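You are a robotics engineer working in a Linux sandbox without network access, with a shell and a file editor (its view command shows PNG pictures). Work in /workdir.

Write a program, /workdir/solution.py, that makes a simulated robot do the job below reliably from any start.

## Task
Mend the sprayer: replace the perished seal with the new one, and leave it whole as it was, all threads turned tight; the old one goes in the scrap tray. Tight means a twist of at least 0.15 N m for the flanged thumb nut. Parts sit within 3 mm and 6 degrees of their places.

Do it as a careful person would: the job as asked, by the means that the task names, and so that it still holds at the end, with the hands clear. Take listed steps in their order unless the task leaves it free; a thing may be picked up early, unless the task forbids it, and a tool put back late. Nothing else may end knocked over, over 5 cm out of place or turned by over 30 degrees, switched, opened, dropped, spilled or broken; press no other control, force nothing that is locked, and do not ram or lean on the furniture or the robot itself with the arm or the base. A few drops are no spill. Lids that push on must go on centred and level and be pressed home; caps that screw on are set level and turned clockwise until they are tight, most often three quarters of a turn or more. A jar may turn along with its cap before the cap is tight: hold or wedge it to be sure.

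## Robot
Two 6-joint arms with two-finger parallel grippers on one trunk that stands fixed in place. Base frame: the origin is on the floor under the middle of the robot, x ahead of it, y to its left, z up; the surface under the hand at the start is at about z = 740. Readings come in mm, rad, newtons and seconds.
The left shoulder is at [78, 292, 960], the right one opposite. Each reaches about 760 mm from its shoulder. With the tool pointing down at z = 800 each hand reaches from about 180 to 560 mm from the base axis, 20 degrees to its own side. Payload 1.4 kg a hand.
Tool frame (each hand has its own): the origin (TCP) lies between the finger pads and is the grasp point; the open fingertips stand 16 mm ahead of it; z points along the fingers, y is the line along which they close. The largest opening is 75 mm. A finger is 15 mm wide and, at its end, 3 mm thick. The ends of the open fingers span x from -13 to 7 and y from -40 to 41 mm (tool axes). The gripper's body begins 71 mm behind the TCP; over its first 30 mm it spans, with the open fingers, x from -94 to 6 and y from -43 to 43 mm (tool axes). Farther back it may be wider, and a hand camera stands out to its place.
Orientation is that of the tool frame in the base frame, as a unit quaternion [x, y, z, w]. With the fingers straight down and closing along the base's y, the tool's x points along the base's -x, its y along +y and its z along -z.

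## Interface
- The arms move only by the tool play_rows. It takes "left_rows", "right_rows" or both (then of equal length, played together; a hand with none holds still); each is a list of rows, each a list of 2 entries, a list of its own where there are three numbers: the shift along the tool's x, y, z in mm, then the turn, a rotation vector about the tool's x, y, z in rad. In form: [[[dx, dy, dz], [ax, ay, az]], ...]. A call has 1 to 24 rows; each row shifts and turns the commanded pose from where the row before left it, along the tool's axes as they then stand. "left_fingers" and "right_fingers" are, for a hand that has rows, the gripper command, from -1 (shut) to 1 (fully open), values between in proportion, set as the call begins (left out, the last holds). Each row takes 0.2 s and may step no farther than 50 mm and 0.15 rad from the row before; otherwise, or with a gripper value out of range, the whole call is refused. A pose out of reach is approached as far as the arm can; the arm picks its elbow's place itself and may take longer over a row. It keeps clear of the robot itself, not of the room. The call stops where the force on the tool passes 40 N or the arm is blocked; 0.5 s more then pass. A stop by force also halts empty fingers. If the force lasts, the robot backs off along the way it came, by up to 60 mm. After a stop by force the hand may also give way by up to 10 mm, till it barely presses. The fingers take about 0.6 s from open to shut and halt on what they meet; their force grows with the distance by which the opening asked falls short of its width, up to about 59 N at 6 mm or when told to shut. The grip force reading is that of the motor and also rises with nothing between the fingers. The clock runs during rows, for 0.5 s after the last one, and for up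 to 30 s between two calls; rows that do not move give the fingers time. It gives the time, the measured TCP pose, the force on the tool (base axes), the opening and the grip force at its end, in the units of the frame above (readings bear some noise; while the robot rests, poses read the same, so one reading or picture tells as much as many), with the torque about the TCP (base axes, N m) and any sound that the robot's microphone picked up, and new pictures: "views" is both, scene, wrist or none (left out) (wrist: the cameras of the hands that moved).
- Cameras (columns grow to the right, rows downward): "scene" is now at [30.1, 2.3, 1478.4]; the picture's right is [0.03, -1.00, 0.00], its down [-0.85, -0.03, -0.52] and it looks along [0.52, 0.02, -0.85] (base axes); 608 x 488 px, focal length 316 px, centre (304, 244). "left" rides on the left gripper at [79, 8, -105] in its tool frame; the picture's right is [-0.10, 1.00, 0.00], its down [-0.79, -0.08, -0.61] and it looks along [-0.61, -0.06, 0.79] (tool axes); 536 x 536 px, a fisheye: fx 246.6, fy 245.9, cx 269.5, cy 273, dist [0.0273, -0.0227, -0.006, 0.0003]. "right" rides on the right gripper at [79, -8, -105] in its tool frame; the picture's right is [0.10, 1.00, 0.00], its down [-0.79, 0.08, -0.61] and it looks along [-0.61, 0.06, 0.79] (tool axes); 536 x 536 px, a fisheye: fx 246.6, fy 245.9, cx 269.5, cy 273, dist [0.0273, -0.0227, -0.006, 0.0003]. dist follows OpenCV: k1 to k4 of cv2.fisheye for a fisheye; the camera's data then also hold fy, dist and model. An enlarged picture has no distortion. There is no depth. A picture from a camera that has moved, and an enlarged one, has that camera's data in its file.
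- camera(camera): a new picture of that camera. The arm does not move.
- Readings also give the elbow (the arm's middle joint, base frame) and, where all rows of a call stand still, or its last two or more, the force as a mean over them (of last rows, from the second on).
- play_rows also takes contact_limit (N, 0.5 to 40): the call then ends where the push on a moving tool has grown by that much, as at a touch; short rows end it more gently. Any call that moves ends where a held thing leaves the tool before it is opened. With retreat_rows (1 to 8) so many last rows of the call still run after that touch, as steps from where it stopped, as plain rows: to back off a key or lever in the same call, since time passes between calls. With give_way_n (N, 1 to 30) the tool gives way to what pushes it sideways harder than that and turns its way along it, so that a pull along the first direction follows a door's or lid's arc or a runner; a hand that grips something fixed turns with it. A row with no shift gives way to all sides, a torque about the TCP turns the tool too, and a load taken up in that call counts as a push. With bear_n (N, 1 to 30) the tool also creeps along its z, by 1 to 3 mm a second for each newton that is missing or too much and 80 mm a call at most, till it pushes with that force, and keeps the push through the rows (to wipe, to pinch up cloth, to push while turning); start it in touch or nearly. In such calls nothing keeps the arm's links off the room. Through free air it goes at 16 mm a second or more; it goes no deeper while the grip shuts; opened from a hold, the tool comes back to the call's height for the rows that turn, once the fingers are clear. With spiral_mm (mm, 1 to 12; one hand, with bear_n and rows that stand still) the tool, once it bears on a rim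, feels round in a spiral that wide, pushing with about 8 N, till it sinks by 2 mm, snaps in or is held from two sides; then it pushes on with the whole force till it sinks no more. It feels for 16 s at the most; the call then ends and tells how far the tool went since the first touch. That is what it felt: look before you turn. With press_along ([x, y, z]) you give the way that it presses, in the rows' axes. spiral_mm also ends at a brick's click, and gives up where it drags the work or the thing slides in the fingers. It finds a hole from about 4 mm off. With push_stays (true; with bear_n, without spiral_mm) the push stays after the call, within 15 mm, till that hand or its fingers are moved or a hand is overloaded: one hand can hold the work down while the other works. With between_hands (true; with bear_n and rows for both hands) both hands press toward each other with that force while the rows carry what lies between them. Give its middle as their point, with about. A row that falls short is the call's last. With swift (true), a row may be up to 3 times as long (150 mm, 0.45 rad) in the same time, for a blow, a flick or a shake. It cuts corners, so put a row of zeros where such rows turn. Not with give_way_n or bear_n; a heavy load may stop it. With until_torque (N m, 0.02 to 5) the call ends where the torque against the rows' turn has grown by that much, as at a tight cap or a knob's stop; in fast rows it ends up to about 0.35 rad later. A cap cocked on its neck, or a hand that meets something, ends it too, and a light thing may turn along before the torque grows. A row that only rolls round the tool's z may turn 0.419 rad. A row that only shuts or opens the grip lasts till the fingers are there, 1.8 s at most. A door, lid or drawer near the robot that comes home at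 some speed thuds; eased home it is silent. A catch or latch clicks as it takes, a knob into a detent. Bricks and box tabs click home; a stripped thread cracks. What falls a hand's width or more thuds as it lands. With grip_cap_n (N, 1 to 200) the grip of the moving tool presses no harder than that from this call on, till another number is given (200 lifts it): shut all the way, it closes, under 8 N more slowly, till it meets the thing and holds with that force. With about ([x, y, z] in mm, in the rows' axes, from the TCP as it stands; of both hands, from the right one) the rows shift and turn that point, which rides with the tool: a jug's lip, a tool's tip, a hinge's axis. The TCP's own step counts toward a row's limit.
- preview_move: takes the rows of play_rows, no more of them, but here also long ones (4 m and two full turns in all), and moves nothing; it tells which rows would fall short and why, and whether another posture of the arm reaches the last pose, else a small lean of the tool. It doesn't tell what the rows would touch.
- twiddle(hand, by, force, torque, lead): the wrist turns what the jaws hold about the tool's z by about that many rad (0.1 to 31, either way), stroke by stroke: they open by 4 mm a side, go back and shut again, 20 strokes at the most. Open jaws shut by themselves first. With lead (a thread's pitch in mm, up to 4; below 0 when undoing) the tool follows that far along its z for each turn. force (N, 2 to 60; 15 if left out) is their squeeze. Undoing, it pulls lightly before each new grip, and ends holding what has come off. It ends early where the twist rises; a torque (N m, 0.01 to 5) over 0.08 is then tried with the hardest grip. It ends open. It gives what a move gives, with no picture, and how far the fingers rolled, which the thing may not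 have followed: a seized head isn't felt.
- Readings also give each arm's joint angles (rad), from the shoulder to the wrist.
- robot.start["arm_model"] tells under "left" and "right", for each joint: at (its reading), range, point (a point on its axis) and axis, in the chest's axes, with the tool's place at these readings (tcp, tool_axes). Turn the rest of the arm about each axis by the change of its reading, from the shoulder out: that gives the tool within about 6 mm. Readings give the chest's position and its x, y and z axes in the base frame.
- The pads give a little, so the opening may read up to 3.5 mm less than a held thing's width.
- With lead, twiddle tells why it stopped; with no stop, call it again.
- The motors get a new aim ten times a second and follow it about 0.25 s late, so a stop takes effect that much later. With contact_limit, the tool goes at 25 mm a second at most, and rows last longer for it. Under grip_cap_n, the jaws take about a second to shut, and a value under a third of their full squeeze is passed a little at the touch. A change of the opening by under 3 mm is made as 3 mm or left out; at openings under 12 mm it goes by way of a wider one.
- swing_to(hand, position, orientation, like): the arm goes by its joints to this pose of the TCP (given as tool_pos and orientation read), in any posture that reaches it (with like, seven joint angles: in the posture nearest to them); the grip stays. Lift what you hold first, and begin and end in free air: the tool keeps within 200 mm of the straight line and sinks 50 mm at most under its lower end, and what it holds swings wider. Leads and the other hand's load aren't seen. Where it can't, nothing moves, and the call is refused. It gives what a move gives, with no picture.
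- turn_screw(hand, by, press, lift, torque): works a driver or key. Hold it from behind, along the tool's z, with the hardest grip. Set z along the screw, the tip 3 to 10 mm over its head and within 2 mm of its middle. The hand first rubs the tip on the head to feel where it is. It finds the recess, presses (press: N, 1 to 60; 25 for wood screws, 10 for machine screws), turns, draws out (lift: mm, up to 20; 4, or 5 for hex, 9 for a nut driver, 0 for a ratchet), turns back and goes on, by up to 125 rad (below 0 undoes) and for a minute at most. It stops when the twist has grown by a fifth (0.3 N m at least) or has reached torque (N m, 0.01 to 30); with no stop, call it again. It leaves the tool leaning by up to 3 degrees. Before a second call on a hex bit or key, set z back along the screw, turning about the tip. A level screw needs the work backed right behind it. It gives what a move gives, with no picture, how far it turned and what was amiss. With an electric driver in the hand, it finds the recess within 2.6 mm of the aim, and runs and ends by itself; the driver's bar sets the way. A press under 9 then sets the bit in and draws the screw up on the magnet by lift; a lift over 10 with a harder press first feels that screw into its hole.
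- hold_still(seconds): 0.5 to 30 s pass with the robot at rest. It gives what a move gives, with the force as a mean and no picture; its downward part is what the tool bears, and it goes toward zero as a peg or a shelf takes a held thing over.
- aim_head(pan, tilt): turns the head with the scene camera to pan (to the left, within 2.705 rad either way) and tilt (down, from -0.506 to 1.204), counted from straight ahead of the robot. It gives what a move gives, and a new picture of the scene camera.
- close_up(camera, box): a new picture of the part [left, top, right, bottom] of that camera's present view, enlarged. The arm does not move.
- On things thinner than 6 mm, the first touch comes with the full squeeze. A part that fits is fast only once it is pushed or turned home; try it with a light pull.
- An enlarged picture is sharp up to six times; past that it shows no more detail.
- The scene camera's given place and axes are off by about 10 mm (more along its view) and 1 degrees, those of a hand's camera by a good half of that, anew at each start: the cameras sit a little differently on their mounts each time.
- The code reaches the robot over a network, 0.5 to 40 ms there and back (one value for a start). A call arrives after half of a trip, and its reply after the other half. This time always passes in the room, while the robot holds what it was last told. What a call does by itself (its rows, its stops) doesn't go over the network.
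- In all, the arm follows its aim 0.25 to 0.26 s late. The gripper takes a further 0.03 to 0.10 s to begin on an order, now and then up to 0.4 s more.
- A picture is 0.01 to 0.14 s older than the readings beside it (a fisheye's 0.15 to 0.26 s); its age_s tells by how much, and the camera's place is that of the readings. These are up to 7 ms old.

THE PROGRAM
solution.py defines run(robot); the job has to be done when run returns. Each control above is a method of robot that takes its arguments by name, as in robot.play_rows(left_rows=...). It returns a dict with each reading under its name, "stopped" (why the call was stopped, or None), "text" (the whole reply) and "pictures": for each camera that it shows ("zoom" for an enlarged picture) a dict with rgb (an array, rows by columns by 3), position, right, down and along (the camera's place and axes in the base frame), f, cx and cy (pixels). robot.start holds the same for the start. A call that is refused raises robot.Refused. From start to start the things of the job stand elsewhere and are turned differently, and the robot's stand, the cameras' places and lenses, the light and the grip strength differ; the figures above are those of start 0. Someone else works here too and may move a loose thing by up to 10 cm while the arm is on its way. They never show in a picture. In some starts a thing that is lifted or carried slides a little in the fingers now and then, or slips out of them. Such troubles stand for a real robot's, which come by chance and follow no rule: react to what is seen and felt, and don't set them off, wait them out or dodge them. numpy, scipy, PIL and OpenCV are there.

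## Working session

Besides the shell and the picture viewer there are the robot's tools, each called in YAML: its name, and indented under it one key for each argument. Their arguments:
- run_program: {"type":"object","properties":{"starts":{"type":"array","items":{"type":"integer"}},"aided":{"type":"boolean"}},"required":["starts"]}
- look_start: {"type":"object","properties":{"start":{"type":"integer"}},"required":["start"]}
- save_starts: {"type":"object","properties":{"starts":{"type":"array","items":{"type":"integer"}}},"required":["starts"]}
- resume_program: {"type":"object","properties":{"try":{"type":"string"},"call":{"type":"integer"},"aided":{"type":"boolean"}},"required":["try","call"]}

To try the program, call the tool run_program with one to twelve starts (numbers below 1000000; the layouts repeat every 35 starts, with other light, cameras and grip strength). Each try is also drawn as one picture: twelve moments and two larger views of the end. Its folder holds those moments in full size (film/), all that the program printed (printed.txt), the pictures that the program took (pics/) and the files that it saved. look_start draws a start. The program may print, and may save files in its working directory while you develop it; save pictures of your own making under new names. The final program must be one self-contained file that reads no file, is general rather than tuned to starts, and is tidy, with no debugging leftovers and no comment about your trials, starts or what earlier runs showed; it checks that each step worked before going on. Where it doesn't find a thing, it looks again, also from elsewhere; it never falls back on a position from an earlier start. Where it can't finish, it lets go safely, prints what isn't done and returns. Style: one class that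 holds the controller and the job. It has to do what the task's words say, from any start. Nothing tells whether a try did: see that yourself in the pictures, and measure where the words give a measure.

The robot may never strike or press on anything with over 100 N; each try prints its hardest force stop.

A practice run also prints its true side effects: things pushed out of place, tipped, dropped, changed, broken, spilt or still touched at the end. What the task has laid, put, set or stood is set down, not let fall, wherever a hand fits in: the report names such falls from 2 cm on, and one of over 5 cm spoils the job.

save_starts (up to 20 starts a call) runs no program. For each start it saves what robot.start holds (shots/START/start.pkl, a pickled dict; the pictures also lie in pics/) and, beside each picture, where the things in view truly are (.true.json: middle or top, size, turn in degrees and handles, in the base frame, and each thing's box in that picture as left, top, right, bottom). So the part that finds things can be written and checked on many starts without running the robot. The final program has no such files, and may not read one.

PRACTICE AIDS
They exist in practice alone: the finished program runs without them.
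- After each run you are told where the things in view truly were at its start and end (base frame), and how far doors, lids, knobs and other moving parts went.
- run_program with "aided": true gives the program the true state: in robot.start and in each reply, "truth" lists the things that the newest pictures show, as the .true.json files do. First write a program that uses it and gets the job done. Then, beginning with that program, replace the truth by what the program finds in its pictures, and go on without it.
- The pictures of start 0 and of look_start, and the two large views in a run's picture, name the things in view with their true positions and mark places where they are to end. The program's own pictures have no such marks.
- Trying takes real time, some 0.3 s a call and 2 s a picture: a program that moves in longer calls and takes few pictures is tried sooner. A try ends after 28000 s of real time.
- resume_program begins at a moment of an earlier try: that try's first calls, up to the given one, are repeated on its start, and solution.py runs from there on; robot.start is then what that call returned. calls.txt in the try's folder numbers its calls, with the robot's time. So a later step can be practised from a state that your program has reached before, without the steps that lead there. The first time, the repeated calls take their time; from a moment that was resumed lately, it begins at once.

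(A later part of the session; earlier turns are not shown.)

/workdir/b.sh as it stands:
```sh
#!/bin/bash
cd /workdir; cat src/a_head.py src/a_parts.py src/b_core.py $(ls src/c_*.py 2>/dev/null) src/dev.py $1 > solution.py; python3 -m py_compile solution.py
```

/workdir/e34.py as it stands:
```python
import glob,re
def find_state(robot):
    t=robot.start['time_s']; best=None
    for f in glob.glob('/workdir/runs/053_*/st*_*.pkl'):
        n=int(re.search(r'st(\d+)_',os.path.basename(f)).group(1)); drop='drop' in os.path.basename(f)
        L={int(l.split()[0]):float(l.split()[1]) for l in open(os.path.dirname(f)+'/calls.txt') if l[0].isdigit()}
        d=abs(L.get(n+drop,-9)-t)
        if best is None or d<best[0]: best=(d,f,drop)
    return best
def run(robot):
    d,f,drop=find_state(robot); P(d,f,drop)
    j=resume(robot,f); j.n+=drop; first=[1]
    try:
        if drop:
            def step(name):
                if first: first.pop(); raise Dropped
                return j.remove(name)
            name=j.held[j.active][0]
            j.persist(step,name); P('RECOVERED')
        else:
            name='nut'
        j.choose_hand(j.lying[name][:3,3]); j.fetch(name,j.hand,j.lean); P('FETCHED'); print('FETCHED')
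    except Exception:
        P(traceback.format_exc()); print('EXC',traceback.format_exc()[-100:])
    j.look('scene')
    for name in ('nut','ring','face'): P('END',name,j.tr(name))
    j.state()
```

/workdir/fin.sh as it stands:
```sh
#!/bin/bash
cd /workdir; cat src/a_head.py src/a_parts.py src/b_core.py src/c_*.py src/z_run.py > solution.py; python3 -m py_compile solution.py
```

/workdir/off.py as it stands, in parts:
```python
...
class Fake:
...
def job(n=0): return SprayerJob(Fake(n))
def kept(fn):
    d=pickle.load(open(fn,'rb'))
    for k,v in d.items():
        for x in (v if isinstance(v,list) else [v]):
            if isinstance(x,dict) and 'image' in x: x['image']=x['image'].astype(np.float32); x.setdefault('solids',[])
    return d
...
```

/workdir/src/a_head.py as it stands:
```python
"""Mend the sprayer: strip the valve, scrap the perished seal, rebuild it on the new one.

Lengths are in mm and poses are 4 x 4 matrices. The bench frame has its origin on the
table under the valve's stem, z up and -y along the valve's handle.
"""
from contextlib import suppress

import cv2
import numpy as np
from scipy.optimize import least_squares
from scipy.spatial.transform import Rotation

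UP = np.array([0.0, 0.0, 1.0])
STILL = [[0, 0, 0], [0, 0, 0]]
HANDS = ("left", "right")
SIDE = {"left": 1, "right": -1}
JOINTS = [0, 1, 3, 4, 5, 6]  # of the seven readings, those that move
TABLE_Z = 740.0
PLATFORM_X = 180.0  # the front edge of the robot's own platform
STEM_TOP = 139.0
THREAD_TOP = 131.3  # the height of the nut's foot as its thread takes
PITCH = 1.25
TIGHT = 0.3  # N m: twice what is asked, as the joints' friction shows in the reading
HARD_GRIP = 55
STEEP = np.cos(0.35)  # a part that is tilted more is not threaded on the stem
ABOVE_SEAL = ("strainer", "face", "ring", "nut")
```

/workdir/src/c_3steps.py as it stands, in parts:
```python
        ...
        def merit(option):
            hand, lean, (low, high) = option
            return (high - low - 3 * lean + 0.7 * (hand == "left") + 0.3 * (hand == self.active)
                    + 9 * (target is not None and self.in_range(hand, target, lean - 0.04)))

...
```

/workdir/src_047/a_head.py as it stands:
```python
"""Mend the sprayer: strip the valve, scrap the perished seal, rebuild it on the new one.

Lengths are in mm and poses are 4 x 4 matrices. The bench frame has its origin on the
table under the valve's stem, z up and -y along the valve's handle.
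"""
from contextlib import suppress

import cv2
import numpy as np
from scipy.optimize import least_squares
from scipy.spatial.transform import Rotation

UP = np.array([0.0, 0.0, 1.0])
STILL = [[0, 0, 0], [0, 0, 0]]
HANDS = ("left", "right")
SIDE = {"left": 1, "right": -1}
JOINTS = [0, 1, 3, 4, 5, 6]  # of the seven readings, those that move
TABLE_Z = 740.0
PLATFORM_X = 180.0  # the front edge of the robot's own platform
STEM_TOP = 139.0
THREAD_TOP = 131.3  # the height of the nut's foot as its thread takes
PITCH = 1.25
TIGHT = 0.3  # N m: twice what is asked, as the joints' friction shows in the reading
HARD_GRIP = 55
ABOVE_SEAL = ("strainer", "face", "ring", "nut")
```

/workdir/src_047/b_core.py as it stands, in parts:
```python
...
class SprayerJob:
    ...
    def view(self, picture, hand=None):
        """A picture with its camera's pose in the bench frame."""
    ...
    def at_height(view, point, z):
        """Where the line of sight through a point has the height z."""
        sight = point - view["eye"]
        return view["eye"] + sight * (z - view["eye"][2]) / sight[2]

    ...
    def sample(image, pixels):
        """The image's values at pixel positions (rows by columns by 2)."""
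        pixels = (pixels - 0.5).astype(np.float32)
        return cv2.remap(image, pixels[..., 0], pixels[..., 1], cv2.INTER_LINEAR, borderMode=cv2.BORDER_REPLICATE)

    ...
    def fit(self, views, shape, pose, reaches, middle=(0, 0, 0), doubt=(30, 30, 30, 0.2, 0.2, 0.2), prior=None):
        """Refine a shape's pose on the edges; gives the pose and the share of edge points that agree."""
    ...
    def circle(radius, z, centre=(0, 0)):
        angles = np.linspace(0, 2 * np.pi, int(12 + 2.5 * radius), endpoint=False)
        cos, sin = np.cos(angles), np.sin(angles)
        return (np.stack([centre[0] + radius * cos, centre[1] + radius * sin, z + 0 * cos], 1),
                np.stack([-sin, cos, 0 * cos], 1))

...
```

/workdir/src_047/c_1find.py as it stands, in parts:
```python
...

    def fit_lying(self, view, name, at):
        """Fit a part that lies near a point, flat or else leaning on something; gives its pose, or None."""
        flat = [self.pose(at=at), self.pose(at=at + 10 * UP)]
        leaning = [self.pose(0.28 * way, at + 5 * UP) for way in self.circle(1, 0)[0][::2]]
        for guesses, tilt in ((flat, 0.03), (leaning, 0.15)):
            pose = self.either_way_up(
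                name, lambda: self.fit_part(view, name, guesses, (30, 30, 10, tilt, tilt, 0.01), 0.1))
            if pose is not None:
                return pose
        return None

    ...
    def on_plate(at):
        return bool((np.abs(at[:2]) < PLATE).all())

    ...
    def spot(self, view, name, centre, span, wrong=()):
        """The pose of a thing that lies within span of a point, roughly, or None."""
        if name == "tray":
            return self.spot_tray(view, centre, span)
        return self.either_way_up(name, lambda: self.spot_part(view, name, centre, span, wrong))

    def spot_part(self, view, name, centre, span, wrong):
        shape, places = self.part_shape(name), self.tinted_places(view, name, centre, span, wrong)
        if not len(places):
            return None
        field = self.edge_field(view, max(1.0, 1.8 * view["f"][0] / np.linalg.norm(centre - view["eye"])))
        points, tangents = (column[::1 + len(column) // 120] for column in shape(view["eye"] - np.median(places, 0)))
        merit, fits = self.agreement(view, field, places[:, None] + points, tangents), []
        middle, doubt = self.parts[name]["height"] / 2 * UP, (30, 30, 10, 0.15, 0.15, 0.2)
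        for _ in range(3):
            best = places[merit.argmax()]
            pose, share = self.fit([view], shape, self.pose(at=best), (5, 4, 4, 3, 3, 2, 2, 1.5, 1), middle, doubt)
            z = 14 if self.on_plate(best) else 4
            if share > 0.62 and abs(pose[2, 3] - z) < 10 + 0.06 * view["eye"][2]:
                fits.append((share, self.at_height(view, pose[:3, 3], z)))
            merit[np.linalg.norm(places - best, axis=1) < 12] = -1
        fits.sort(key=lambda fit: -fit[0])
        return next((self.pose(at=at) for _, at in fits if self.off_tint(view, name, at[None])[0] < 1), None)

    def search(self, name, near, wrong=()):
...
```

```bash
cd /workdir && cat ed.py && cp -r src src_055 && python3 - <<'EOF'
from ed import *
import re
p='src/c_1find.py'; s=open(p).read()
s=s.replace('''    def fit_lying(self, view, name, at):
        """Fit a part that lies near a point, flat or else leaning on something; gives its pose, or None."""
        flat = [self.pose(at=at), self.pose(at=at + 10 * UP)]
        leaning = [self.pose(0.28 * way, at + 5 * UP) for way in self.circle(1, 0)[0][::2]]
        for guesses, tilt in ((flat, 0.03), (leaning, 0.15)):
''','''    def leaning(self, at):
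        """The poses in which a part at a place may lean on something."""
        return [self.pose(0.28 * way, at + 5 * UP) for way in self.circle(1, 0)[0][::2]]

    def fit_lying(self, view, name, at):
        """Fit a part that lies near a point, flat or else leaning on something; gives its pose, or None."""
        flat = [self.pose(at=at), self.pose(at=at + 10 * UP)]
        for guesses, tilt in ((flat, 0.03), (self.leaning(at), 0.15)):
''')
s=s.replace('''            pose, share = self.fit([view], shape, self.pose(at=best), (5, 4, 4, 3, 3, 2, 2, 1.5, 1), middle, doubt)
            z = 14 if self.on_plate(best) else 4
            if share > 0.62 and abs(pose[2, 3] - z) < 10 + 0.06 * view["eye"][2]:
                fits.append((share, self.at_height(view, pose[:3, 3], z)))
''','''            z = 14 if self.on_plate(best) else 4
            for guess in [self.pose(at=best)] + self.leaning(best) * int(merit.max() > 0.35):
                pose, share = self.fit([view], shape, guess, (5, 4, 4, 3, 3, 2, 2, 1.5, 1), middle, doubt)
                if share > 0.62 and abs(pose[2, 3] - z) < 10 + 0.06 * view["eye"][2]:
                    fits.append((share, self.at_height(view, pose[:3, 3], z)))
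                    break
''')
open(p,'w').write(s)
EOF
grep -n "leaning" src/*.py
cat > t54.py <<'EOF'
from off import *
import time, random
from multiprocessing import Pool
old={}
exec(compile(''.join(open('/workdir/src_055/'+f).read() for f in ['a_head.py','a_parts.py','b_core.py','c_1find.py','c_2hand.py','c_3steps.py']),'old','exec'),old)
j=job(5); jo=old['SprayerJob'](Fake(5))
d=kept('runs/053_start5/k/0172_obs.pkl'); print(j.spot(d['views'][0],'ring',np.array([11.45,-3.74,4.]),140))
fs=sorted(glob.glob('runs/03[27]_*/k/*_obs.pkl')+glob.glob('runs/053_*/k/*_obs.pkl')); random.seed(1); fs=random.sample(fs,min(120,len(fs)))
def f(fn):
    d=kept(fn); v=d['views'][0]; out=[]; c=np.r_[d['tool'][:2,3],4.]
    for name in ('ring','nut','face','strainer','new seal','old seal'):
        r=[]
        for x in (jo,j):
            x.lying=dict(d['lying']); t=time.process_time(); p=x.spot(v,name,c,140); r.append((None if p is None else p[:3,3],time.process_time()-t))
        out.append((fn,name,r,d['lying'].get(name,np.zeros((4,4)))[:3,3],name in d['stack'],d['held'] and d['held'][0]))
    return out
cv2.setNumThreads(1)
R=sum(map(f,fs),[])
print(len(R),'time',np.mean([r[2][0][1] for r in R]),np.mean([r[2][1][1] for r in R]),np.max([r[2][1][1] for r in R]))
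for fn,name,r,ly,st,h in R:
    a,b=r[0][0],r[1][0]
    if (a is None)!=(b is None) or (a is not None and np.linalg.norm(a-b)>5): print(fn,name,a,b,'lying',ly,st,h)
EOF
time OMP_NUM_THREADS=1 python3 t54.py
```

```text
def sub(fn,a,b):
    fn='/workdir/src/'+fn; s=open(fn).read(); assert s.count(a)==1,(fn,a,s.count(a)); open(fn,'w').write(s.replace(a,b))
def between(fn,a,b,new):
    fn='/workdir/src/'+fn; s=open(fn).read(); i=s.index(a); k=s.index(b,i) if b else len(s); open(fn,'w').write(s[:i]+new+s[k:])
src/b_core.py:70:        """A tool pose with the fingers down and leaning toward the heading, away from the camera."""
src/c_1find.py:41:    def leaning(self, at):
src/c_1find.py:46:        """Fit a part that lies near a point, flat or else leaning on something; gives its pose, or None."""
src/c_1find.py:48:        for guesses, tilt in ((flat, 0.03), (self.leaning(at), 0.15)):
src/c_1find.py:104:            for guess in [self.pose(at=best)] + self.leaning(best) * int(merit.max() > 0.35):
src/c_2hand.py:35:        """The pose raised to a height, leaning as much more as the arm needs to reach it."""
src/c_2hand.py:38:        leaning = (self.nudged(pose, turn=lean * axis) for lean in np.arange(0, 0.6, 0.06))
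src/c_2hand.py:39:        return next((other for other in leaning if self.reaches(hand, other)), pose)
Still running in the background as job /tmp/bash_jobs.1000/3a783e37098c (pid 11173).
```

```bash
cat /tmp/bash_jobs.1000/3a783e37098c/stdout | tail -n +12; cat /tmp/bash_jobs.1000/3a783e37098c/stderr
```

```text
src/c_2hand.py:39:        return next((other for other in leaning if self.reaches(hand, other)), pose)
[[  1.     0.     0.    82.69]
 [  0.     1.     0.   -31.04]
 [  0.     0.     1.     4.  ]
 [  0.     0.     0.     1.  ]]
720 time 0.42355552555138937 0.4356814997958344 1.982584750000001
runs/037_start130/k/0166_obs.pkl ring None [ -30.34 -146.25    4.  ] lying [ -34.08 -148.98    4.  ] False face
runs/037_start130/k/0386_obs.pkl nut None [-100.14 -116.21    4.  ] lying [-101.18 -130.88   -1.76] False None
runs/032_start111/k/0430_obs.pkl ring None [ -84.39 -140.99    4.  ] lying [ -90.18 -150.81    2.22] False face
runs/032_start111/k/0409_obs.pkl ring None [ -84.4  -142.75    4.  ] lying [ -90.18 -150.81    2.22] False None

real	10m21.644s
user	10m3.049s
sys	0m17.857s
```

```bash
cd /workdir && ./b.sh e34.py
```

```text
(no output)
```

resume_program:
  try: "053_start5"
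  call: 166
  aided: true

```text
start 5: the program ran to its end; ended at 396 s after 67 calls; force stops 0; side effects: sh bumper is still touched; picture: runs/060_start5/film.png
truly, at the start (base frame, mm): new seal middle [440.0, 220.0, 753.0], turned 159.0 degrees; bumper ring middle [465.0, -39.0, 859.0], turned -90.0 degrees; flanged thumb nut middle [465.0, -39.0, 874.0], turned -90.0 degrees; scrap tray top [412.0, -303.0, 744.0], turned 62.0 degrees; spray valve stand middle [465.0, -60.0, 809.0], turned -90.0 degrees; scrap tray middle [412.0, -303.0, 755.0], turned -118.0 degrees; yellow spares board middle [395.0, 222.0, 744.0], turned -108.0 degrees
truly, at the end (base frame, mm): new seal middle [440.0, 220.0, 753.0], turned 159.0 degrees; gauze strainer middle [465.0, -39.0, 838.0], turned -90.0 degrees; spray face middle [465.0, -39.0, 854.0], turned -90.0 degrees; bumper ring middle [345.0, -121.0, 766.0], turned -159.0 degrees; flanged thumb nut middle [355.0, 37.0, 750.0], turned -142.0 degrees; perished seal middle [465.0, -39.0, 827.0], turned -90.0 degrees; scrap tray top [412.0, -303.0, 744.0], turned 62.0 degrees; spray valve stand middle [465.0, -60.0, 809.0], turned -90.0 degrees; scrap tray middle [412.0, -303.0, 755.0], turned -118.0 degrees; yellow spares board middle [395.0, 222.0, 744.0], turned -108.0 degrees; wash jet middle [552.0, 450.0, 763.0], turned 90.0 degrees; drive jet middle [552.0, 510.0, 763.0], turned 90.0 degrees; wash jet middle [614.0, 450.0, 763.0], turned 90.0 degrees; drive jet middle [614.0, 510.0, 763.0], turned 90.0 degrees; leaflet middle [792.0, -83.0, 873.0], turned -101.0 degrees
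FETCHED
```

```bash
cd /workdir && ./fin.sh && awk 'length>120' solution.py; wc -l solution.py; grep -n -i "open(\|pickle\|truth\|start [0-9]\|trial\|debug" solution.py; python3 -m pyflakes solution.py 2>&1 | head; cp solution.py final_061.py; rm -rf src_061; cp -r src src_061; md5sum solution.py
```

```text
1553 solution.py
python3.13: No module named pyflakes
51692fca24e58e7286ec48245bec324e  solution.py
```

run_program:
  starts: [50038,51124,52035,53051,54032,55048,56029,57045,58061,59043,60059,61017]

```text
start 50038: the program ran to its end; ended at 1078 s after 650 calls; force stops 0; side effects: none; picture: runs/061_start50038/film.png
truly, at the start (base frame, mm): new seal middle [550.0, 327.0, 753.0], turned 114.0 degrees; gauze strainer middle [515.0, 111.0, 838.0], turned -90.0 degrees; spray face middle [515.0, 111.0, 854.0], turned -90.0 degrees; bumper ring middle [515.0, 111.0, 859.0], turned -90.0 degrees; flanged thumb nut middle [515.0, 111.0, 874.0], turned -90.0 degrees; perished seal middle [515.0, 111.0, 827.0], turned -90.0 degrees; scrap tray top [557.0, -136.0, 744.0], turned 78.0 degrees; spray valve stand middle [515.0, 90.0, 809.0], turned -90.0 degrees; yellow spares board middle [528.0, 348.0, 744.0], turned -108.0 degrees; scrap tray middle [557.0, -136.0, 755.0], turned -102.0 degrees
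truly, at the end (base frame, mm): new seal middle [515.0, 111.0, 827.0], turned 88.0 degrees; gauze strainer middle [514.0, 111.0, 838.0], turned -81.0 degrees; spray face middle [515.0, 111.0, 854.0], turned -92.0 degrees; bumper ring middle [514.0, 110.0, 859.0], turned -87.0 degrees; flanged thumb nut middle [515.0, 111.0, 874.0], turned -10.0 degrees; perished seal middle [556.0, -138.0, 749.0], turned 158.0 degrees; scrap tray top [557.0, -137.0, 744.0], turned 78.0 degrees; yellow spares board middle [528.0, 348.0, 744.0], turned -108.0 degrees; green water glass middle [552.0, -584.0, 784.0], turned 90.0 degrees; red coffee beaker middle [552.0, -664.0, 782.0], turned 90.0 degrees; wash jet middle [602.0, 600.0, 763.0], turned 90.0 degrees; spray valve stand middle [515.0, 90.0, 809.0], turned -90.0 degrees
The sprayer is mended and the old seal lies in the scrap tray.

start 51124: the program ran to its end; ended at 960 s after 618 calls; force stops 0; side effects: none; picture: runs/061_start51124/film.png
truly, at the start (base frame, mm): new seal middle [429.0, 389.0, 753.0], turned -76.0 degrees; gauze strainer middle [465.0, 111.0, 838.0], turned -90.0 degrees; bumper ring middle [465.0, 111.0, 859.0], turned -90.0 degrees; flanged thumb nut middle [465.0, 111.0, 874.0], turned -90.0 degrees; scrap tray top [453.0, -169.0, 744.0], turned 79.0 degrees; yellow spares board middle [406.0, 373.0, 744.0], turned -113.0 degrees; spray valve stand middle [465.0, 90.0, 809.0], turned -90.0 degrees; scrap tray middle [453.0, -169.0, 755.0], turned -101.0 degrees
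truly, at the end (base frame, mm): new seal middle [465.0, 111.0, 827.0], turned -148.0 degrees; gauze strainer middle [465.0, 111.0, 838.0], turned -93.0 degrees; spray face middle [465.0, 111.0, 854.0], turned -80.0 degrees; bumper ring middle [465.0, 111.0, 859.0], turned -90.0 degrees; flanged thumb nut middle [465.0, 111.0, 874.0], turned -180.0 degrees; perished seal middle [453.0, -170.0, 749.0], turned 175.0 degrees; scrap tray top [453.0, -169.0, 744.0], turned 79.0 degrees; yellow spares board middle [406.0, 372.0, 744.0], turned -113.0 degrees; green water glass middle [502.0, -584.0, 784.0], turned 90.0 degrees; scrap tray middle [453.0, -169.0, 755.0], turned -101.0 degrees; red coffee beaker middle [502.0, -664.0, 782.0], turned 90.0 degrees; wash jet middle [552.0, 600.0, 763.0], turned 90.0 degrees; red coffee beaker middle [600.0, -584.0, 782.0], turned 90.0 degrees; spray valve stand middle [465.0, 90.0, 809.0], turned -90.0 degrees; drive jet middle [552.0, 660.0, 763.0], turned 90.0 degrees; wash jet middle [614.0, 600.0, 763.0], turned 90.0 degrees
The sprayer is mended and the old seal lies in the scrap tray.

start 52035: the program ran to its end; ended at 898 s after 578 calls; force stops 0; side effects: none; picture: runs/061_start52035/film.png
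truly, at the start (base frame, mm): new seal middle [427.0, 389.0, 753.0], turned 16.0 degrees; gauze strainer middle [415.0, 161.0, 838.0], turned -90.0 degrees; spray face middle [415.0, 161.0, 854.0], turned -90.0 degrees; bumper ring middle [415.0, 161.0, 859.0], turned -90.0 degrees; flanged thumb nut middle [415.0, 161.0, 874.0], turned -90.0 degrees; perished seal middle [415.0, 161.0, 827.0], turned -90.0 degrees; scrap tray top [382.0, -150.0, 744.0], turned 117.0 degrees; scrap tray middle [382.0, -150.0, 755.0], turned -63.0 degrees; green water glass middle [452.0, -534.0, 784.0], turned 90.0 degrees; red coffee beaker middle [550.0, -534.0, 782.0], turned 90.0 degrees; spray valve stand middle [415.0, 140.0, 809.0], turned -90.0 degrees; red coffee beaker middle [452.0, -614.0, 782.0], turned 90.0 degrees; yellow spares board middle [447.0, 396.0, 744.0], turned -85.0 degrees; amber water glass middle [648.0, -534.0, 781.0], turned 90.0 degrees; white drip tray middle [550.0, -614.0, 746.0], turned -90.0 degrees
truly, at the end (base frame, mm): new seal middle [414.0, 161.0, 827.0], turned -20.0 degrees; gauze strainer middle [414.0, 161.0, 838.0], turned -91.0 degrees; spray face middle [415.0, 162.0, 854.0], turned -92.0 degrees; bumper ring middle [415.0, 162.0, 859.0], turned -155.0 degrees; flanged thumb nut middle [415.0, 161.0, 874.0], turned 164.0 degrees; perished seal middle [385.0, -156.0, 749.0], turned -123.0 degrees; scrap tray top [382.0, -150.0, 744.0], turned 117.0 degrees; green water glass middle [452.0, -534.0, 784.0], turned 90.0 degrees; yellow spares board middle [447.0, 396.0, 744.0], turned -85.0 degrees; red coffee beaker middle [452.0, -614.0, 782.0], turned 90.0 degrees; red coffee beaker middle [550.0, -534.0, 782.0], turned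 90.0 degrees; spray valve stand middle [415.0, 140.0, 809.0], turned -90.0 degrees; scrap tray middle [382.0, -150.0, 755.0], turned -63.0 degrees; wash jet middle [502.0, 650.0, 763.0], turned 90.0 degrees; white drip tray middle [550.0, -614.0, 746.0], turned -90.0 degrees; amber water glass middle [648.0, -534.0, 781.0], turned 90.0 degrees
The sprayer is mended and the old seal lies in the scrap tray.

start 53051: the program ran to its end; ended at 1037 s after 605 calls; force stops 0; side effects: none; picture: runs/061_start53051/film.png
truly, at the start (base frame, mm): new seal middle [416.0, 394.0, 753.0], turned -167.0 degrees; gauze strainer middle [415.0, 111.0, 838.0], turned -90.0 degrees; spray face middle [415.0, 111.0, 854.0], turned -90.0 degrees; bumper ring middle [415.0, 111.0, 859.0], turned -90.0 degrees; flanged thumb nut middle [415.0, 111.0, 874.0], turned -90.0 degrees; perished seal middle [415.0, 111.0, 827.0], turned -90.0 degrees; scrap tray top [412.0, -102.0, 744.0], turned 85.0 degrees; scrap tray middle [412.0, -102.0, 755.0], turned -95.0 degrees; yellow spares board middle [404.0, 380.0, 744.0], turned -103.0 degrees; green water glass middle [452.0, -584.0, 784.0], turned 90.0 degrees; red coffee beaker middle [550.0, -584.0, 782.0], turned 90.0 degrees; spray valve stand middle [415.0, 90.0, 809.0], turned -90.0 degrees; red coffee beaker middle [452.0, -664.0, 782.0], turned 90.0 degrees; amber water glass middle [648.0, -584.0, 781.0], turned 90.0 degrees; white drip tray middle [550.0, -664.0, 746.0], turned -90.0 degrees; wash jet middle [502.0, 600.0, 763.0], turned 90.0 degrees
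truly, at the end (base frame, mm): new seal middle [415.0, 111.0, 827.0], turned 150.0 degrees; gauze strainer middle [415.0, 111.0, 838.0], turned -91.0 degrees; spray face middle [415.0, 111.0, 854.0], turned 15.0 degrees; bumper ring middle [416.0, 112.0, 859.0], turned -80.0 degrees; flanged thumb nut middle [415.0, 111.0, 874.0], turned 156.0 degrees; perished seal middle [413.0, -103.0, 749.0], turned -111.0 degrees; scrap tray top [413.0, -103.0, 744.0], turned 85.0 degrees; yellow spares board middle [404.0, 380.0, 744.0], turned -103.0 degrees; green water glass middle [452.0, -584.0, 784.0], turned 90.0 degrees; red coffee beaker middle [452.0, -664.0, 782.0], turned 90.0 degrees; wash jet middle [502.0, 600.0, 763.0], turned 90.0 degrees; red coffee beaker middle [550.0, -584.0, 782.0], turned 90.0 degrees; spray valve stand middle [415.0, 90.0, 809.0], turned -90.0 degrees; drive jet middle [502.0, 660.0, 763.0], turned 90.0 degrees; wash jet middle [564.0, 600.0, 763.0], turned 90.0 degrees; scrap tray middle [413.0, -103.0, 755.0], turned -95.0 degrees
The sprayer is mended and the old seal lies in the scrap tray.

start 54032: the program ran to its end; ended at 1185 s after 746 calls; force stops 0; side effects: none; picture: runs/061_start54032/film.png
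truly, at the start (base frame, mm): new seal middle [530.0, 319.0, 753.0], turned -60.0 degrees; gauze strainer middle [515.0, 61.0, 838.0], turned -90.0 degrees; spray face middle [515.0, 61.0, 854.0], turned -90.0 degrees; bumper ring middle [515.0, 61.0, 859.0], turned -90.0 degrees; flanged thumb nut middle [515.0, 61.0, 874.0], turned -90.0 degrees; perished seal middle [515.0, 61.0, 827.0], turned -90.0 degrees; scrap tray top [465.0, -169.0, 744.0], turned 100.0 degrees; yellow spares board middle [481.0, 275.0, 744.0], turned -87.0 degrees; scrap tray middle [465.0, -169.0, 755.0], turned -80.0 degrees; spray valve stand middle [515.0, 40.0, 809.0], turned -90.0 degrees
truly, at the end (base frame, mm): new seal middle [515.0, 61.0, 827.0], turned -91.0 degrees; gauze strainer middle [515.0, 61.0, 838.0], turned -96.0 degrees; spray face middle [515.0, 61.0, 854.0], turned 100.0 degrees; bumper ring middle [514.0, 60.0, 859.0], turned -88.0 degrees; flanged thumb nut middle [515.0, 61.0, 874.0], turned 35.0 degrees; perished seal middle [464.0, -171.0, 749.0], turned 178.0 degrees; scrap tray top [465.0, -170.0, 744.0], turned 101.0 degrees; yellow spares board middle [481.0, 275.0, 744.0], turned -87.0 degrees; scrap tray middle [465.0, -170.0, 755.0], turned -79.0 degrees; wash jet middle [602.0, 550.0, 763.0], turned 90.0 degrees; green water glass middle [552.0, -634.0, 784.0], turned 90.0 degrees; drive jet middle [602.0, 610.0, 763.0], turned 90.0 degrees
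The sprayer is mended and the old seal lies in the scrap tray.

start 55048: the program ran to its end; ended at 887 s after 560 calls; force stops 0; side effects: none; picture: runs/061_start55048/film.png
truly, at the start (base frame, mm): new seal middle [454.0, 295.0, 753.0], turned 84.0 degrees; gauze strainer middle [415.0, 111.0, 838.0], turned -90.0 degrees; spray face middle [415.0, 111.0, 854.0], turned -90.0 degrees; bumper ring middle [415.0, 111.0, 859.0], turned -90.0 degrees; flanged thumb nut middle [415.0, 111.0, 874.0], turned -90.0 degrees; perished seal middle [415.0, 111.0, 827.0], turned -90.0 degrees; scrap tray top [455.0, -149.0, 744.0], turned 67.0 degrees; spray valve stand middle [415.0, 90.0, 809.0], turned -90.0 degrees; yellow spares board middle [441.0, 345.0, 744.0], turned -73.0 degrees; scrap tray middle [455.0, -149.0, 755.0], turned -113.0 degrees; leaflet middle [701.0, 143.0, 873.0], turned -89.0 degrees
truly, at the end (base frame, mm): new seal middle [415.0, 111.0, 827.0], turned 56.0 degrees; gauze strainer middle [415.0, 111.0, 838.0], turned -101.0 degrees; spray face middle [415.0, 111.0, 854.0], turned -131.0 degrees; bumper ring middle [415.0, 112.0, 859.0], turned -86.0 degrees; flanged thumb nut middle [415.0, 111.0, 874.0], turned 106.0 degrees; perished seal middle [456.0, -152.0, 749.0], turned -119.0 degrees; scrap tray top [455.0, -149.0, 744.0], turned 67.0 degrees; yellow spares board middle [441.0, 345.0, 744.0], turned -73.0 degrees; green water glass middle [452.0, -584.0, 784.0], turned 90.0 degrees; red coffee beaker middle [452.0, -664.0, 782.0], turned 90.0 degrees; red coffee beaker middle [550.0, -584.0, 782.0], turned 90.0 degrees; wash jet middle [502.0, 600.0, 763.0], turned 90.0 degrees; scrap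 tray middle [455.0, -149.0, 755.0], turned -113.0 degrees; drive jet middle [502.0, 660.0, 763.0], turned 90.0 degrees; spray valve stand middle [415.0, 90.0, 809.0], turned -90.0 degrees; wash jet middle [564.0, 600.0, 763.0], turned 90.0 degrees
The sprayer is mended and the old seal lies in the scrap tray.

start 56029: the program ran to its end; ended at 1074 s after 691 calls; force stops 0; side effects: none; picture: runs/061_start56029/film.png
truly, at the start (base frame, mm): new seal middle [504.0, 278.0, 753.0], turned -146.0 degrees; gauze strainer middle [515.0, 61.0, 838.0], turned -90.0 degrees; spray face middle [515.0, 61.0, 854.0], turned -90.0 degrees; bumper ring middle [515.0, 61.0, 859.0], turned -90.0 degrees; flanged thumb nut middle [515.0, 61.0, 874.0], turned -90.0 degrees; perished seal middle [515.0, 61.0, 827.0], turned -90.0 degrees; scrap tray top [534.0, -167.0, 744.0], turned 87.0 degrees; spray valve stand middle [515.0, 40.0, 809.0], turned -90.0 degrees; yellow spares board middle [516.0, 291.0, 744.0], turned -111.0 degrees; scrap tray middle [534.0, -167.0, 755.0], turned -93.0 degrees
truly, at the end (base frame, mm): new seal middle [515.0, 61.0, 827.0], turned -171.0 degrees; gauze strainer middle [515.0, 61.0, 838.0], turned -84.0 degrees; spray face middle [514.0, 61.0, 854.0], turned -89.0 degrees; bumper ring middle [514.0, 61.0, 859.0], turned -110.0 degrees; flanged thumb nut middle [515.0, 61.0, 874.0], turned -59.0 degrees; perished seal middle [537.0, -171.0, 749.0], turned 180.0 degrees; scrap tray top [534.0, -167.0, 744.0], turned 87.0 degrees; yellow spares board middle [516.0, 291.0, 744.0], turned -111.0 degrees; green water glass middle [552.0, -634.0, 784.0], turned 90.0 degrees; scrap tray middle [534.0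, -167.0, 755.0], turned -93.0 degrees; wash jet middle [602.0, 550.0, 763.0], turned 90.0 degrees
The sprayer is mended and the old seal lies in the scrap tray.

start 57045: the program ran to its end; ended at 1175 s after 722 calls; force stops 0; side effects: none; picture: runs/061_start57045/film.png
truly, at the start (base frame, mm): new seal middle [492.0, 273.0, 753.0], turned -84.0 degrees; gauze strainer middle [515.0, 61.0, 838.0], turned -90.0 degrees; spray face middle [515.0, 61.0, 854.0], turned -90.0 degrees; bumper ring middle [515.0, 61.0, 859.0], turned -90.0 degrees; flanged thumb nut middle [515.0, 61.0, 874.0], turned -90.0 degrees; perished seal middle [515.0, 61.0, 827.0], turned -90.0 degrees; scrap tray top [507.0, -159.0, 744.0], turned 98.0 degrees; spray valve stand middle [515.0, 40.0, 809.0], turned -90.0 degrees; scrap tray middle [507.0, -159.0, 755.0], turned -82.0 degrees; yellow spares board middle [503.0, 321.0, 744.0], turned -110.0 degrees
truly, at the end (base frame, mm): new seal middle [515.0, 61.0, 827.0], turned -108.0 degrees; gauze strainer middle [515.0, 61.0, 838.0], turned -91.0 degrees; spray face middle [516.0, 61.0, 854.0], turned -91.0 degrees; bumper ring middle [516.0, 60.0, 859.0], turned -88.0 degrees; flanged thumb nut middle [515.0, 61.0, 874.0], turned 62.0 degrees; perished seal middle [505.0, -160.0, 749.0], turned -117.0 degrees; scrap tray top [507.0, -159.0, 744.0], turned 98.0 degrees; yellow spares board middle [503.0, 321.0, 744.0], turned -110.0 degrees; green water glass middle [552.0, -634.0, 784.0], turned 90.0 degrees; wash jet middle [602.0, 550.0, 763.0], turned 90.0 degrees; scrap tray middle [507.0, -159.0, 755.0], turned -82.0 degrees; drive jet middle [602.0, 610.0, 763.0], turned 90.0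 degrees
The sprayer is mended and the old seal lies in the scrap tray.

start 58061: the program ran to its end; ended at 937 s after 613 calls; force stops 0; side effects: none; picture: runs/061_start58061/film.png
truly, at the start (base frame, mm): new seal middle [390.0, 261.0, 753.0], turned 7.0 degrees; gauze strainer middle [415.0, 11.0, 838.0], turned -90.0 degrees; spray face middle [415.0, 11.0, 854.0], turned -90.0 degrees; bumper ring middle [415.0, 11.0, 859.0], turned -90.0 degrees; flanged thumb nut middle [415.0, 11.0, 874.0], turned -90.0 degrees; perished seal middle [415.0, 11.0, 827.0], turned -90.0 degrees; scrap tray top [376.0, -264.0, 744.0], turned 89.0 degrees; yellow spares board middle [393.0, 233.0, 744.0], turned -82.0 degrees; spray valve stand middle [415.0, -10.0, 809.0], turned -90.0 degrees; scrap tray middle [376.0, -264.0, 755.0], turned -91.0 degrees
truly, at the end (base frame, mm): new seal middle [414.0, 11.0, 827.0], turned -26.0 degrees; gauze strainer middle [415.0, 11.0, 838.0], turned -87.0 degrees; spray face middle [415.0, 11.0, 854.0], turned -89.0 degrees; bumper ring middle [415.0, 12.0, 859.0], turned -73.0 degrees; flanged thumb nut middle [415.0, 11.0, 874.0], turned 40.0 degrees; perished seal middle [373.0, -265.0, 749.0], turned -126.0 degrees; scrap tray top [376.0, -264.0, 744.0], turned 89.0 degrees; scrap tray middle [376.0, -264.0, 755.0], turned -91.0 degrees; yellow spares board middle [393.0, 233.0, 744.0], turned -82.0 degrees; wash jet middle [502.0, 500.0, 763.0], turned 90.0 degrees; drive jet middle [502.0, 560.0, 763.0], turned 90.0 degrees; wash jet middle [564.0, 500.0, 763.0], turned 90.0 degrees; green water glass middle [452.0, -684.0, 784.0], turned 90.0 degrees; drive jet middle [564.0,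 560.0, 763.0], turned 90.0 degrees; blue jet board middle [595.0, 530.0, 749.0], turned -90.0 degrees; wash jet middle [626.0, 500.0, 763.0], turned 90.0 degrees
The sprayer is mended and the old seal lies in the scrap tray.

start 59043: the program ran to its end; ended at 1092 s after 639 calls; force stops 0; side effects: none; picture: runs/061_start59043/film.png
truly, at the start (base frame, mm): new seal middle [478.0, 258.0, 753.0], turned 92.0 degrees; gauze strainer middle [515.0, 61.0, 838.0], turned -90.0 degrees; spray face middle [515.0, 61.0, 854.0], turned -90.0 degrees; bumper ring middle [515.0, 61.0, 859.0], turned -90.0 degrees; flanged thumb nut middle [515.0, 61.0, 874.0], turned -90.0 degrees; perished seal middle [515.0, 61.0, 827.0], turned -90.0 degrees; scrap tray top [538.0, -174.0, 744.0], turned 69.0 degrees; spray valve stand middle [515.0, 40.0, 809.0], turned -90.0 degrees; yellow spares board middle [513.0, 314.0, 744.0], turned -102.0 degrees; scrap tray middle [538.0, -174.0, 755.0], turned -111.0 degrees
truly, at the end (base frame, mm): new seal middle [515.0, 61.0, 827.0], turned 72.0 degrees; gauze strainer middle [514.0, 61.0, 838.0], turned -90.0 degrees; spray face middle [515.0, 61.0, 854.0], turned -104.0 degrees; bumper ring middle [515.0, 62.0, 859.0], turned -99.0 degrees; flanged thumb nut middle [515.0, 61.0, 874.0], turned -145.0 degrees; perished seal middle [536.0, -176.0, 749.0], turned -174.0 degrees; scrap tray top [538.0, -175.0, 744.0], turned 69.0 degrees; yellow spares board middle [513.0, 314.0, 744.0], turned -102.0 degrees; green water glass middle [552.0, -634.0, 784.0], turned 90.0 degrees; wash jet middle [602.0, 550.0, 763.0], turned 90.0 degrees; scrap tray middle [538.0, -175.0, 755.0], turned -111.0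 degrees; drive jet middle [602.0, 610.0, 763.0], turned 90.0 degrees
The sprayer is mended and the old seal lies in the scrap tray.

start 60059: the program ran to its end; ended at 941 s after 602 calls; force stops 0; side effects: none; picture: runs/061_start60059/film.png
truly, at the start (base frame, mm): new seal middle [481.0, 434.0, 753.0], turned -15.0 degrees; gauze strainer middle [465.0, 161.0, 838.0], turned -90.0 degrees; spray face middle [465.0, 161.0, 854.0], turned -90.0 degrees; bumper ring middle [465.0, 161.0, 859.0], turned -90.0 degrees; flanged thumb nut middle [465.0, 161.0, 874.0], turned -90.0 degrees; perished seal middle [465.0, 161.0, 827.0], turned -90.0 degrees; scrap tray top [488.0, -154.0, 744.0], turned 75.0 degrees; scrap tray middle [488.0, -154.0, 755.0], turned -105.0 degrees; green water glass middle [502.0, -534.0, 784.0], turned 90.0 degrees; spray valve stand middle [465.0, 140.0, 809.0], turned -90.0 degrees; red coffee beaker middle [600.0, -534.0, 782.0], turned 90.0 degrees; red coffee beaker middle [502.0, -614.0, 782.0], turned 90.0 degrees; yellow spares board middle [475.0, 416.0, 744.0], turned -101.0 degrees; amber water glass middle [698.0, -534.0, 781.0], turned 90.0 degrees; white drip tray middle [600.0, -614.0, 746.0], turned -90.0 degrees
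truly, at the end (base frame, mm): new seal middle [464.0, 161.0, 827.0], turned -54.0 degrees; gauze strainer middle [465.0, 162.0, 838.0], turned -91.0 degrees; spray face middle [465.0, 162.0, 854.0], turned -94.0 degrees; bumper ring middle [465.0, 162.0, 859.0], turned -91.0 degrees; flanged thumb nut middle [465.0, 161.0, 874.0], turned -37.0 degrees; perished seal middle [489.0, -156.0, 749.0], turned 163.0 degrees; scrap tray top [488.0, -154.0, 744.0], turned 75.0 degrees; yellow spares board middle [475.0, 416.0, 744.0], turned -101.0 degrees; green water glass middle [502.0, -534.0, 784.0], turned 90.0 degrees; red coffee beaker middle [502.0, -614.0, 782.0], turned 90.0 degrees; spray valve stand middle [465.0, 140.0, 809.0], turned -90.0 degrees; red coffee beaker middle [600.0, -534.0, 782.0], turned 90.0 degrees; scrap tray middle [488.0, -154.0, 755.0], turned -105.0 degrees; wash jet middle [552.0, 650.0, 763.0], turned 90.0 degrees
The sprayer is mended and the old seal lies in the scrap tray.

start 61017: the program ran to its end; ended at 962 s after 591 calls; force stops 0; side effects: none; picture: runs/061_start61017/film.png
truly, at the start (base frame, mm): new seal middle [402.0, 313.0, 753.0], turned 33.0 degrees; gauze strainer middle [415.0, 61.0, 838.0], turned -90.0 degrees; spray face middle [415.0, 61.0, 854.0], turned -90.0 degrees; bumper ring middle [415.0, 61.0, 859.0], turned -90.0 degrees; flanged thumb nut middle [415.0, 61.0, 874.0], turned -90.0 degrees; perished seal middle [415.0, 61.0, 827.0], turned -90.0 degrees; scrap tray top [399.0, -181.0, 744.0], turned 75.0 degrees; yellow spares board middle [381.0, 286.0, 744.0], turned -83.0 degrees; spray valve stand middle [415.0, 40.0, 809.0], turned -90.0 degrees; scrap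 tray middle [399.0, -181.0, 755.0], turned -105.0 degrees; wash jet middle [502.0, 550.0, 763.0], turned 90.0 degrees
truly, at the end (base frame, mm): new seal middle [415.0, 60.0, 827.0], turned -22.0 degrees; gauze strainer middle [415.0, 61.0, 838.0], turned -89.0 degrees; spray face middle [415.0, 61.0, 854.0], turned -80.0 degrees; bumper ring middle [415.0, 62.0, 859.0], turned -91.0 degrees; flanged thumb nut middle [415.0, 61.0, 874.0], turned -137.0 degrees; perished seal middle [397.0, -183.0, 749.0], turned -116.0 degrees; scrap tray top [399.0, -181.0, 744.0], turned 75.0 degrees; yellow spares board middle [381.0, 286.0, 744.0], turned -83.0 degrees; wash jet middle [502.0, 550.0, 763.0], turned 90.0 degrees; green water glass middle [452.0, -634.0, 784.0], turned 90.0 degrees; scrap tray middle [399.0, -181.0, 755.0], turned -105.0 degrees; drive jet middle [502.0, 610.0, 763.0], turned 90.0 degrees; wash jet middle [564.0, 550.0, 763.0], turned 90.0 degrees; red coffee beaker middle [550.0, -634.0, 782.0], turned 90.0 degrees; red coffee beaker middle [452.0, -714.0, 782.0], turned 90.0 degrees; drive jet middle [564.0, 610.0, 763.0], turned 90.0 degrees
The sprayer is mended and the old seal lies in the scrap tray.
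```

```bash
cd /workdir && cat sheet2.py; for d in runs/061_*; do echo $d scene=$(ls $d/pics/*_scene.png | wc -l) zoom=$(ls $d/pics/*_zoom.png | wc -l) $(awk '{print $4}' $d/calls.txt | sort | uniq -c | tr -s ' \n' ' '); done; ls runs/061_start54032; grep -v "s \(play_rows\|camera\|close_up\|preview_move\)$" runs/061_*/calls.txt | head -20
set -- runs/061_*; i=0; while [ $# -gt 0 ]; do python3 sheet2.py pics/sh61_$i.png $1 $2; shift 2; i=$((i+1)); done
```

```text
import sys,glob,os
from PIL import Image,ImageDraw
out=sys.argv[1]
S=118;C=14
ims=[]
for d in sys.argv[2:]:
    fs=sorted(glob.glob(d+'/pics/*_zoom.png'))[9:]
    im=Image.new('RGB',(S*C,16+S*((len(fs)+C-1)//C)))
    ImageDraw.Draw(im).text((2,2),d,fill='white')
    for i,f in enumerate(fs):
        t=Image.open(f).convert('RGB').resize((S,S),Image.LANCZOS)
        dr=ImageDraw.Draw(t);dr.rectangle((0,0,22,11),fill='black');dr.text((2,0),os.path.basename(f)[:3],fill='yellow')
        im.paste(t,(i%C*S,16+i//C*S))
    ims.append(im)
W=Image.new('RGB',(S*C,sum(i.height for i in ims)));y=0
for i in ims: W.paste(i,(0,y));y+=i.height
W.save(out)
runs/061_start50038 scene=7 zoom=57 66 camera 57 close_up 464 play_rows 63 preview_move
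runs/061_start51124 scene=5 zoom=58 66 camera 58 close_up 430 play_rows 64 preview_move
runs/061_start52035 scene=6 zoom=51 58 camera 51 close_up 410 play_rows 59 preview_move
runs/061_start53051 scene=5 zoom=56 63 camera 56 close_up 423 play_rows 63 preview_move
runs/061_start54032 scene=9 zoom=66 77 camera 66 close_up 525 play_rows 78 preview_move
runs/061_start55048 scene=5 zoom=54 59 camera 54 close_up 394 play_rows 53 preview_move
runs/061_start56029 scene=8 zoom=59 67 camera 59 close_up 502 play_rows 63 preview_move
runs/061_start57045 scene=9 zoom=57 68 camera 57 close_up 533 play_rows 64 preview_move
runs/061_start58061 scene=5 zoom=55 62 camera 55 close_up 437 play_rows 59 preview_move
runs/061_start59043 scene=7 zoom=56 65 camera 56 close_up 454 play_rows 64 preview_move
runs/061_start60059 scene=5 zoom=57 64 camera 57 close_up 421 play_rows 60 preview_move
runs/061_start61017 scene=6 zoom=56 63 camera 56 close_up 416 play_rows 56 preview_move
calls.txt
film
film.png
pics
printed.txt
solution.py
```

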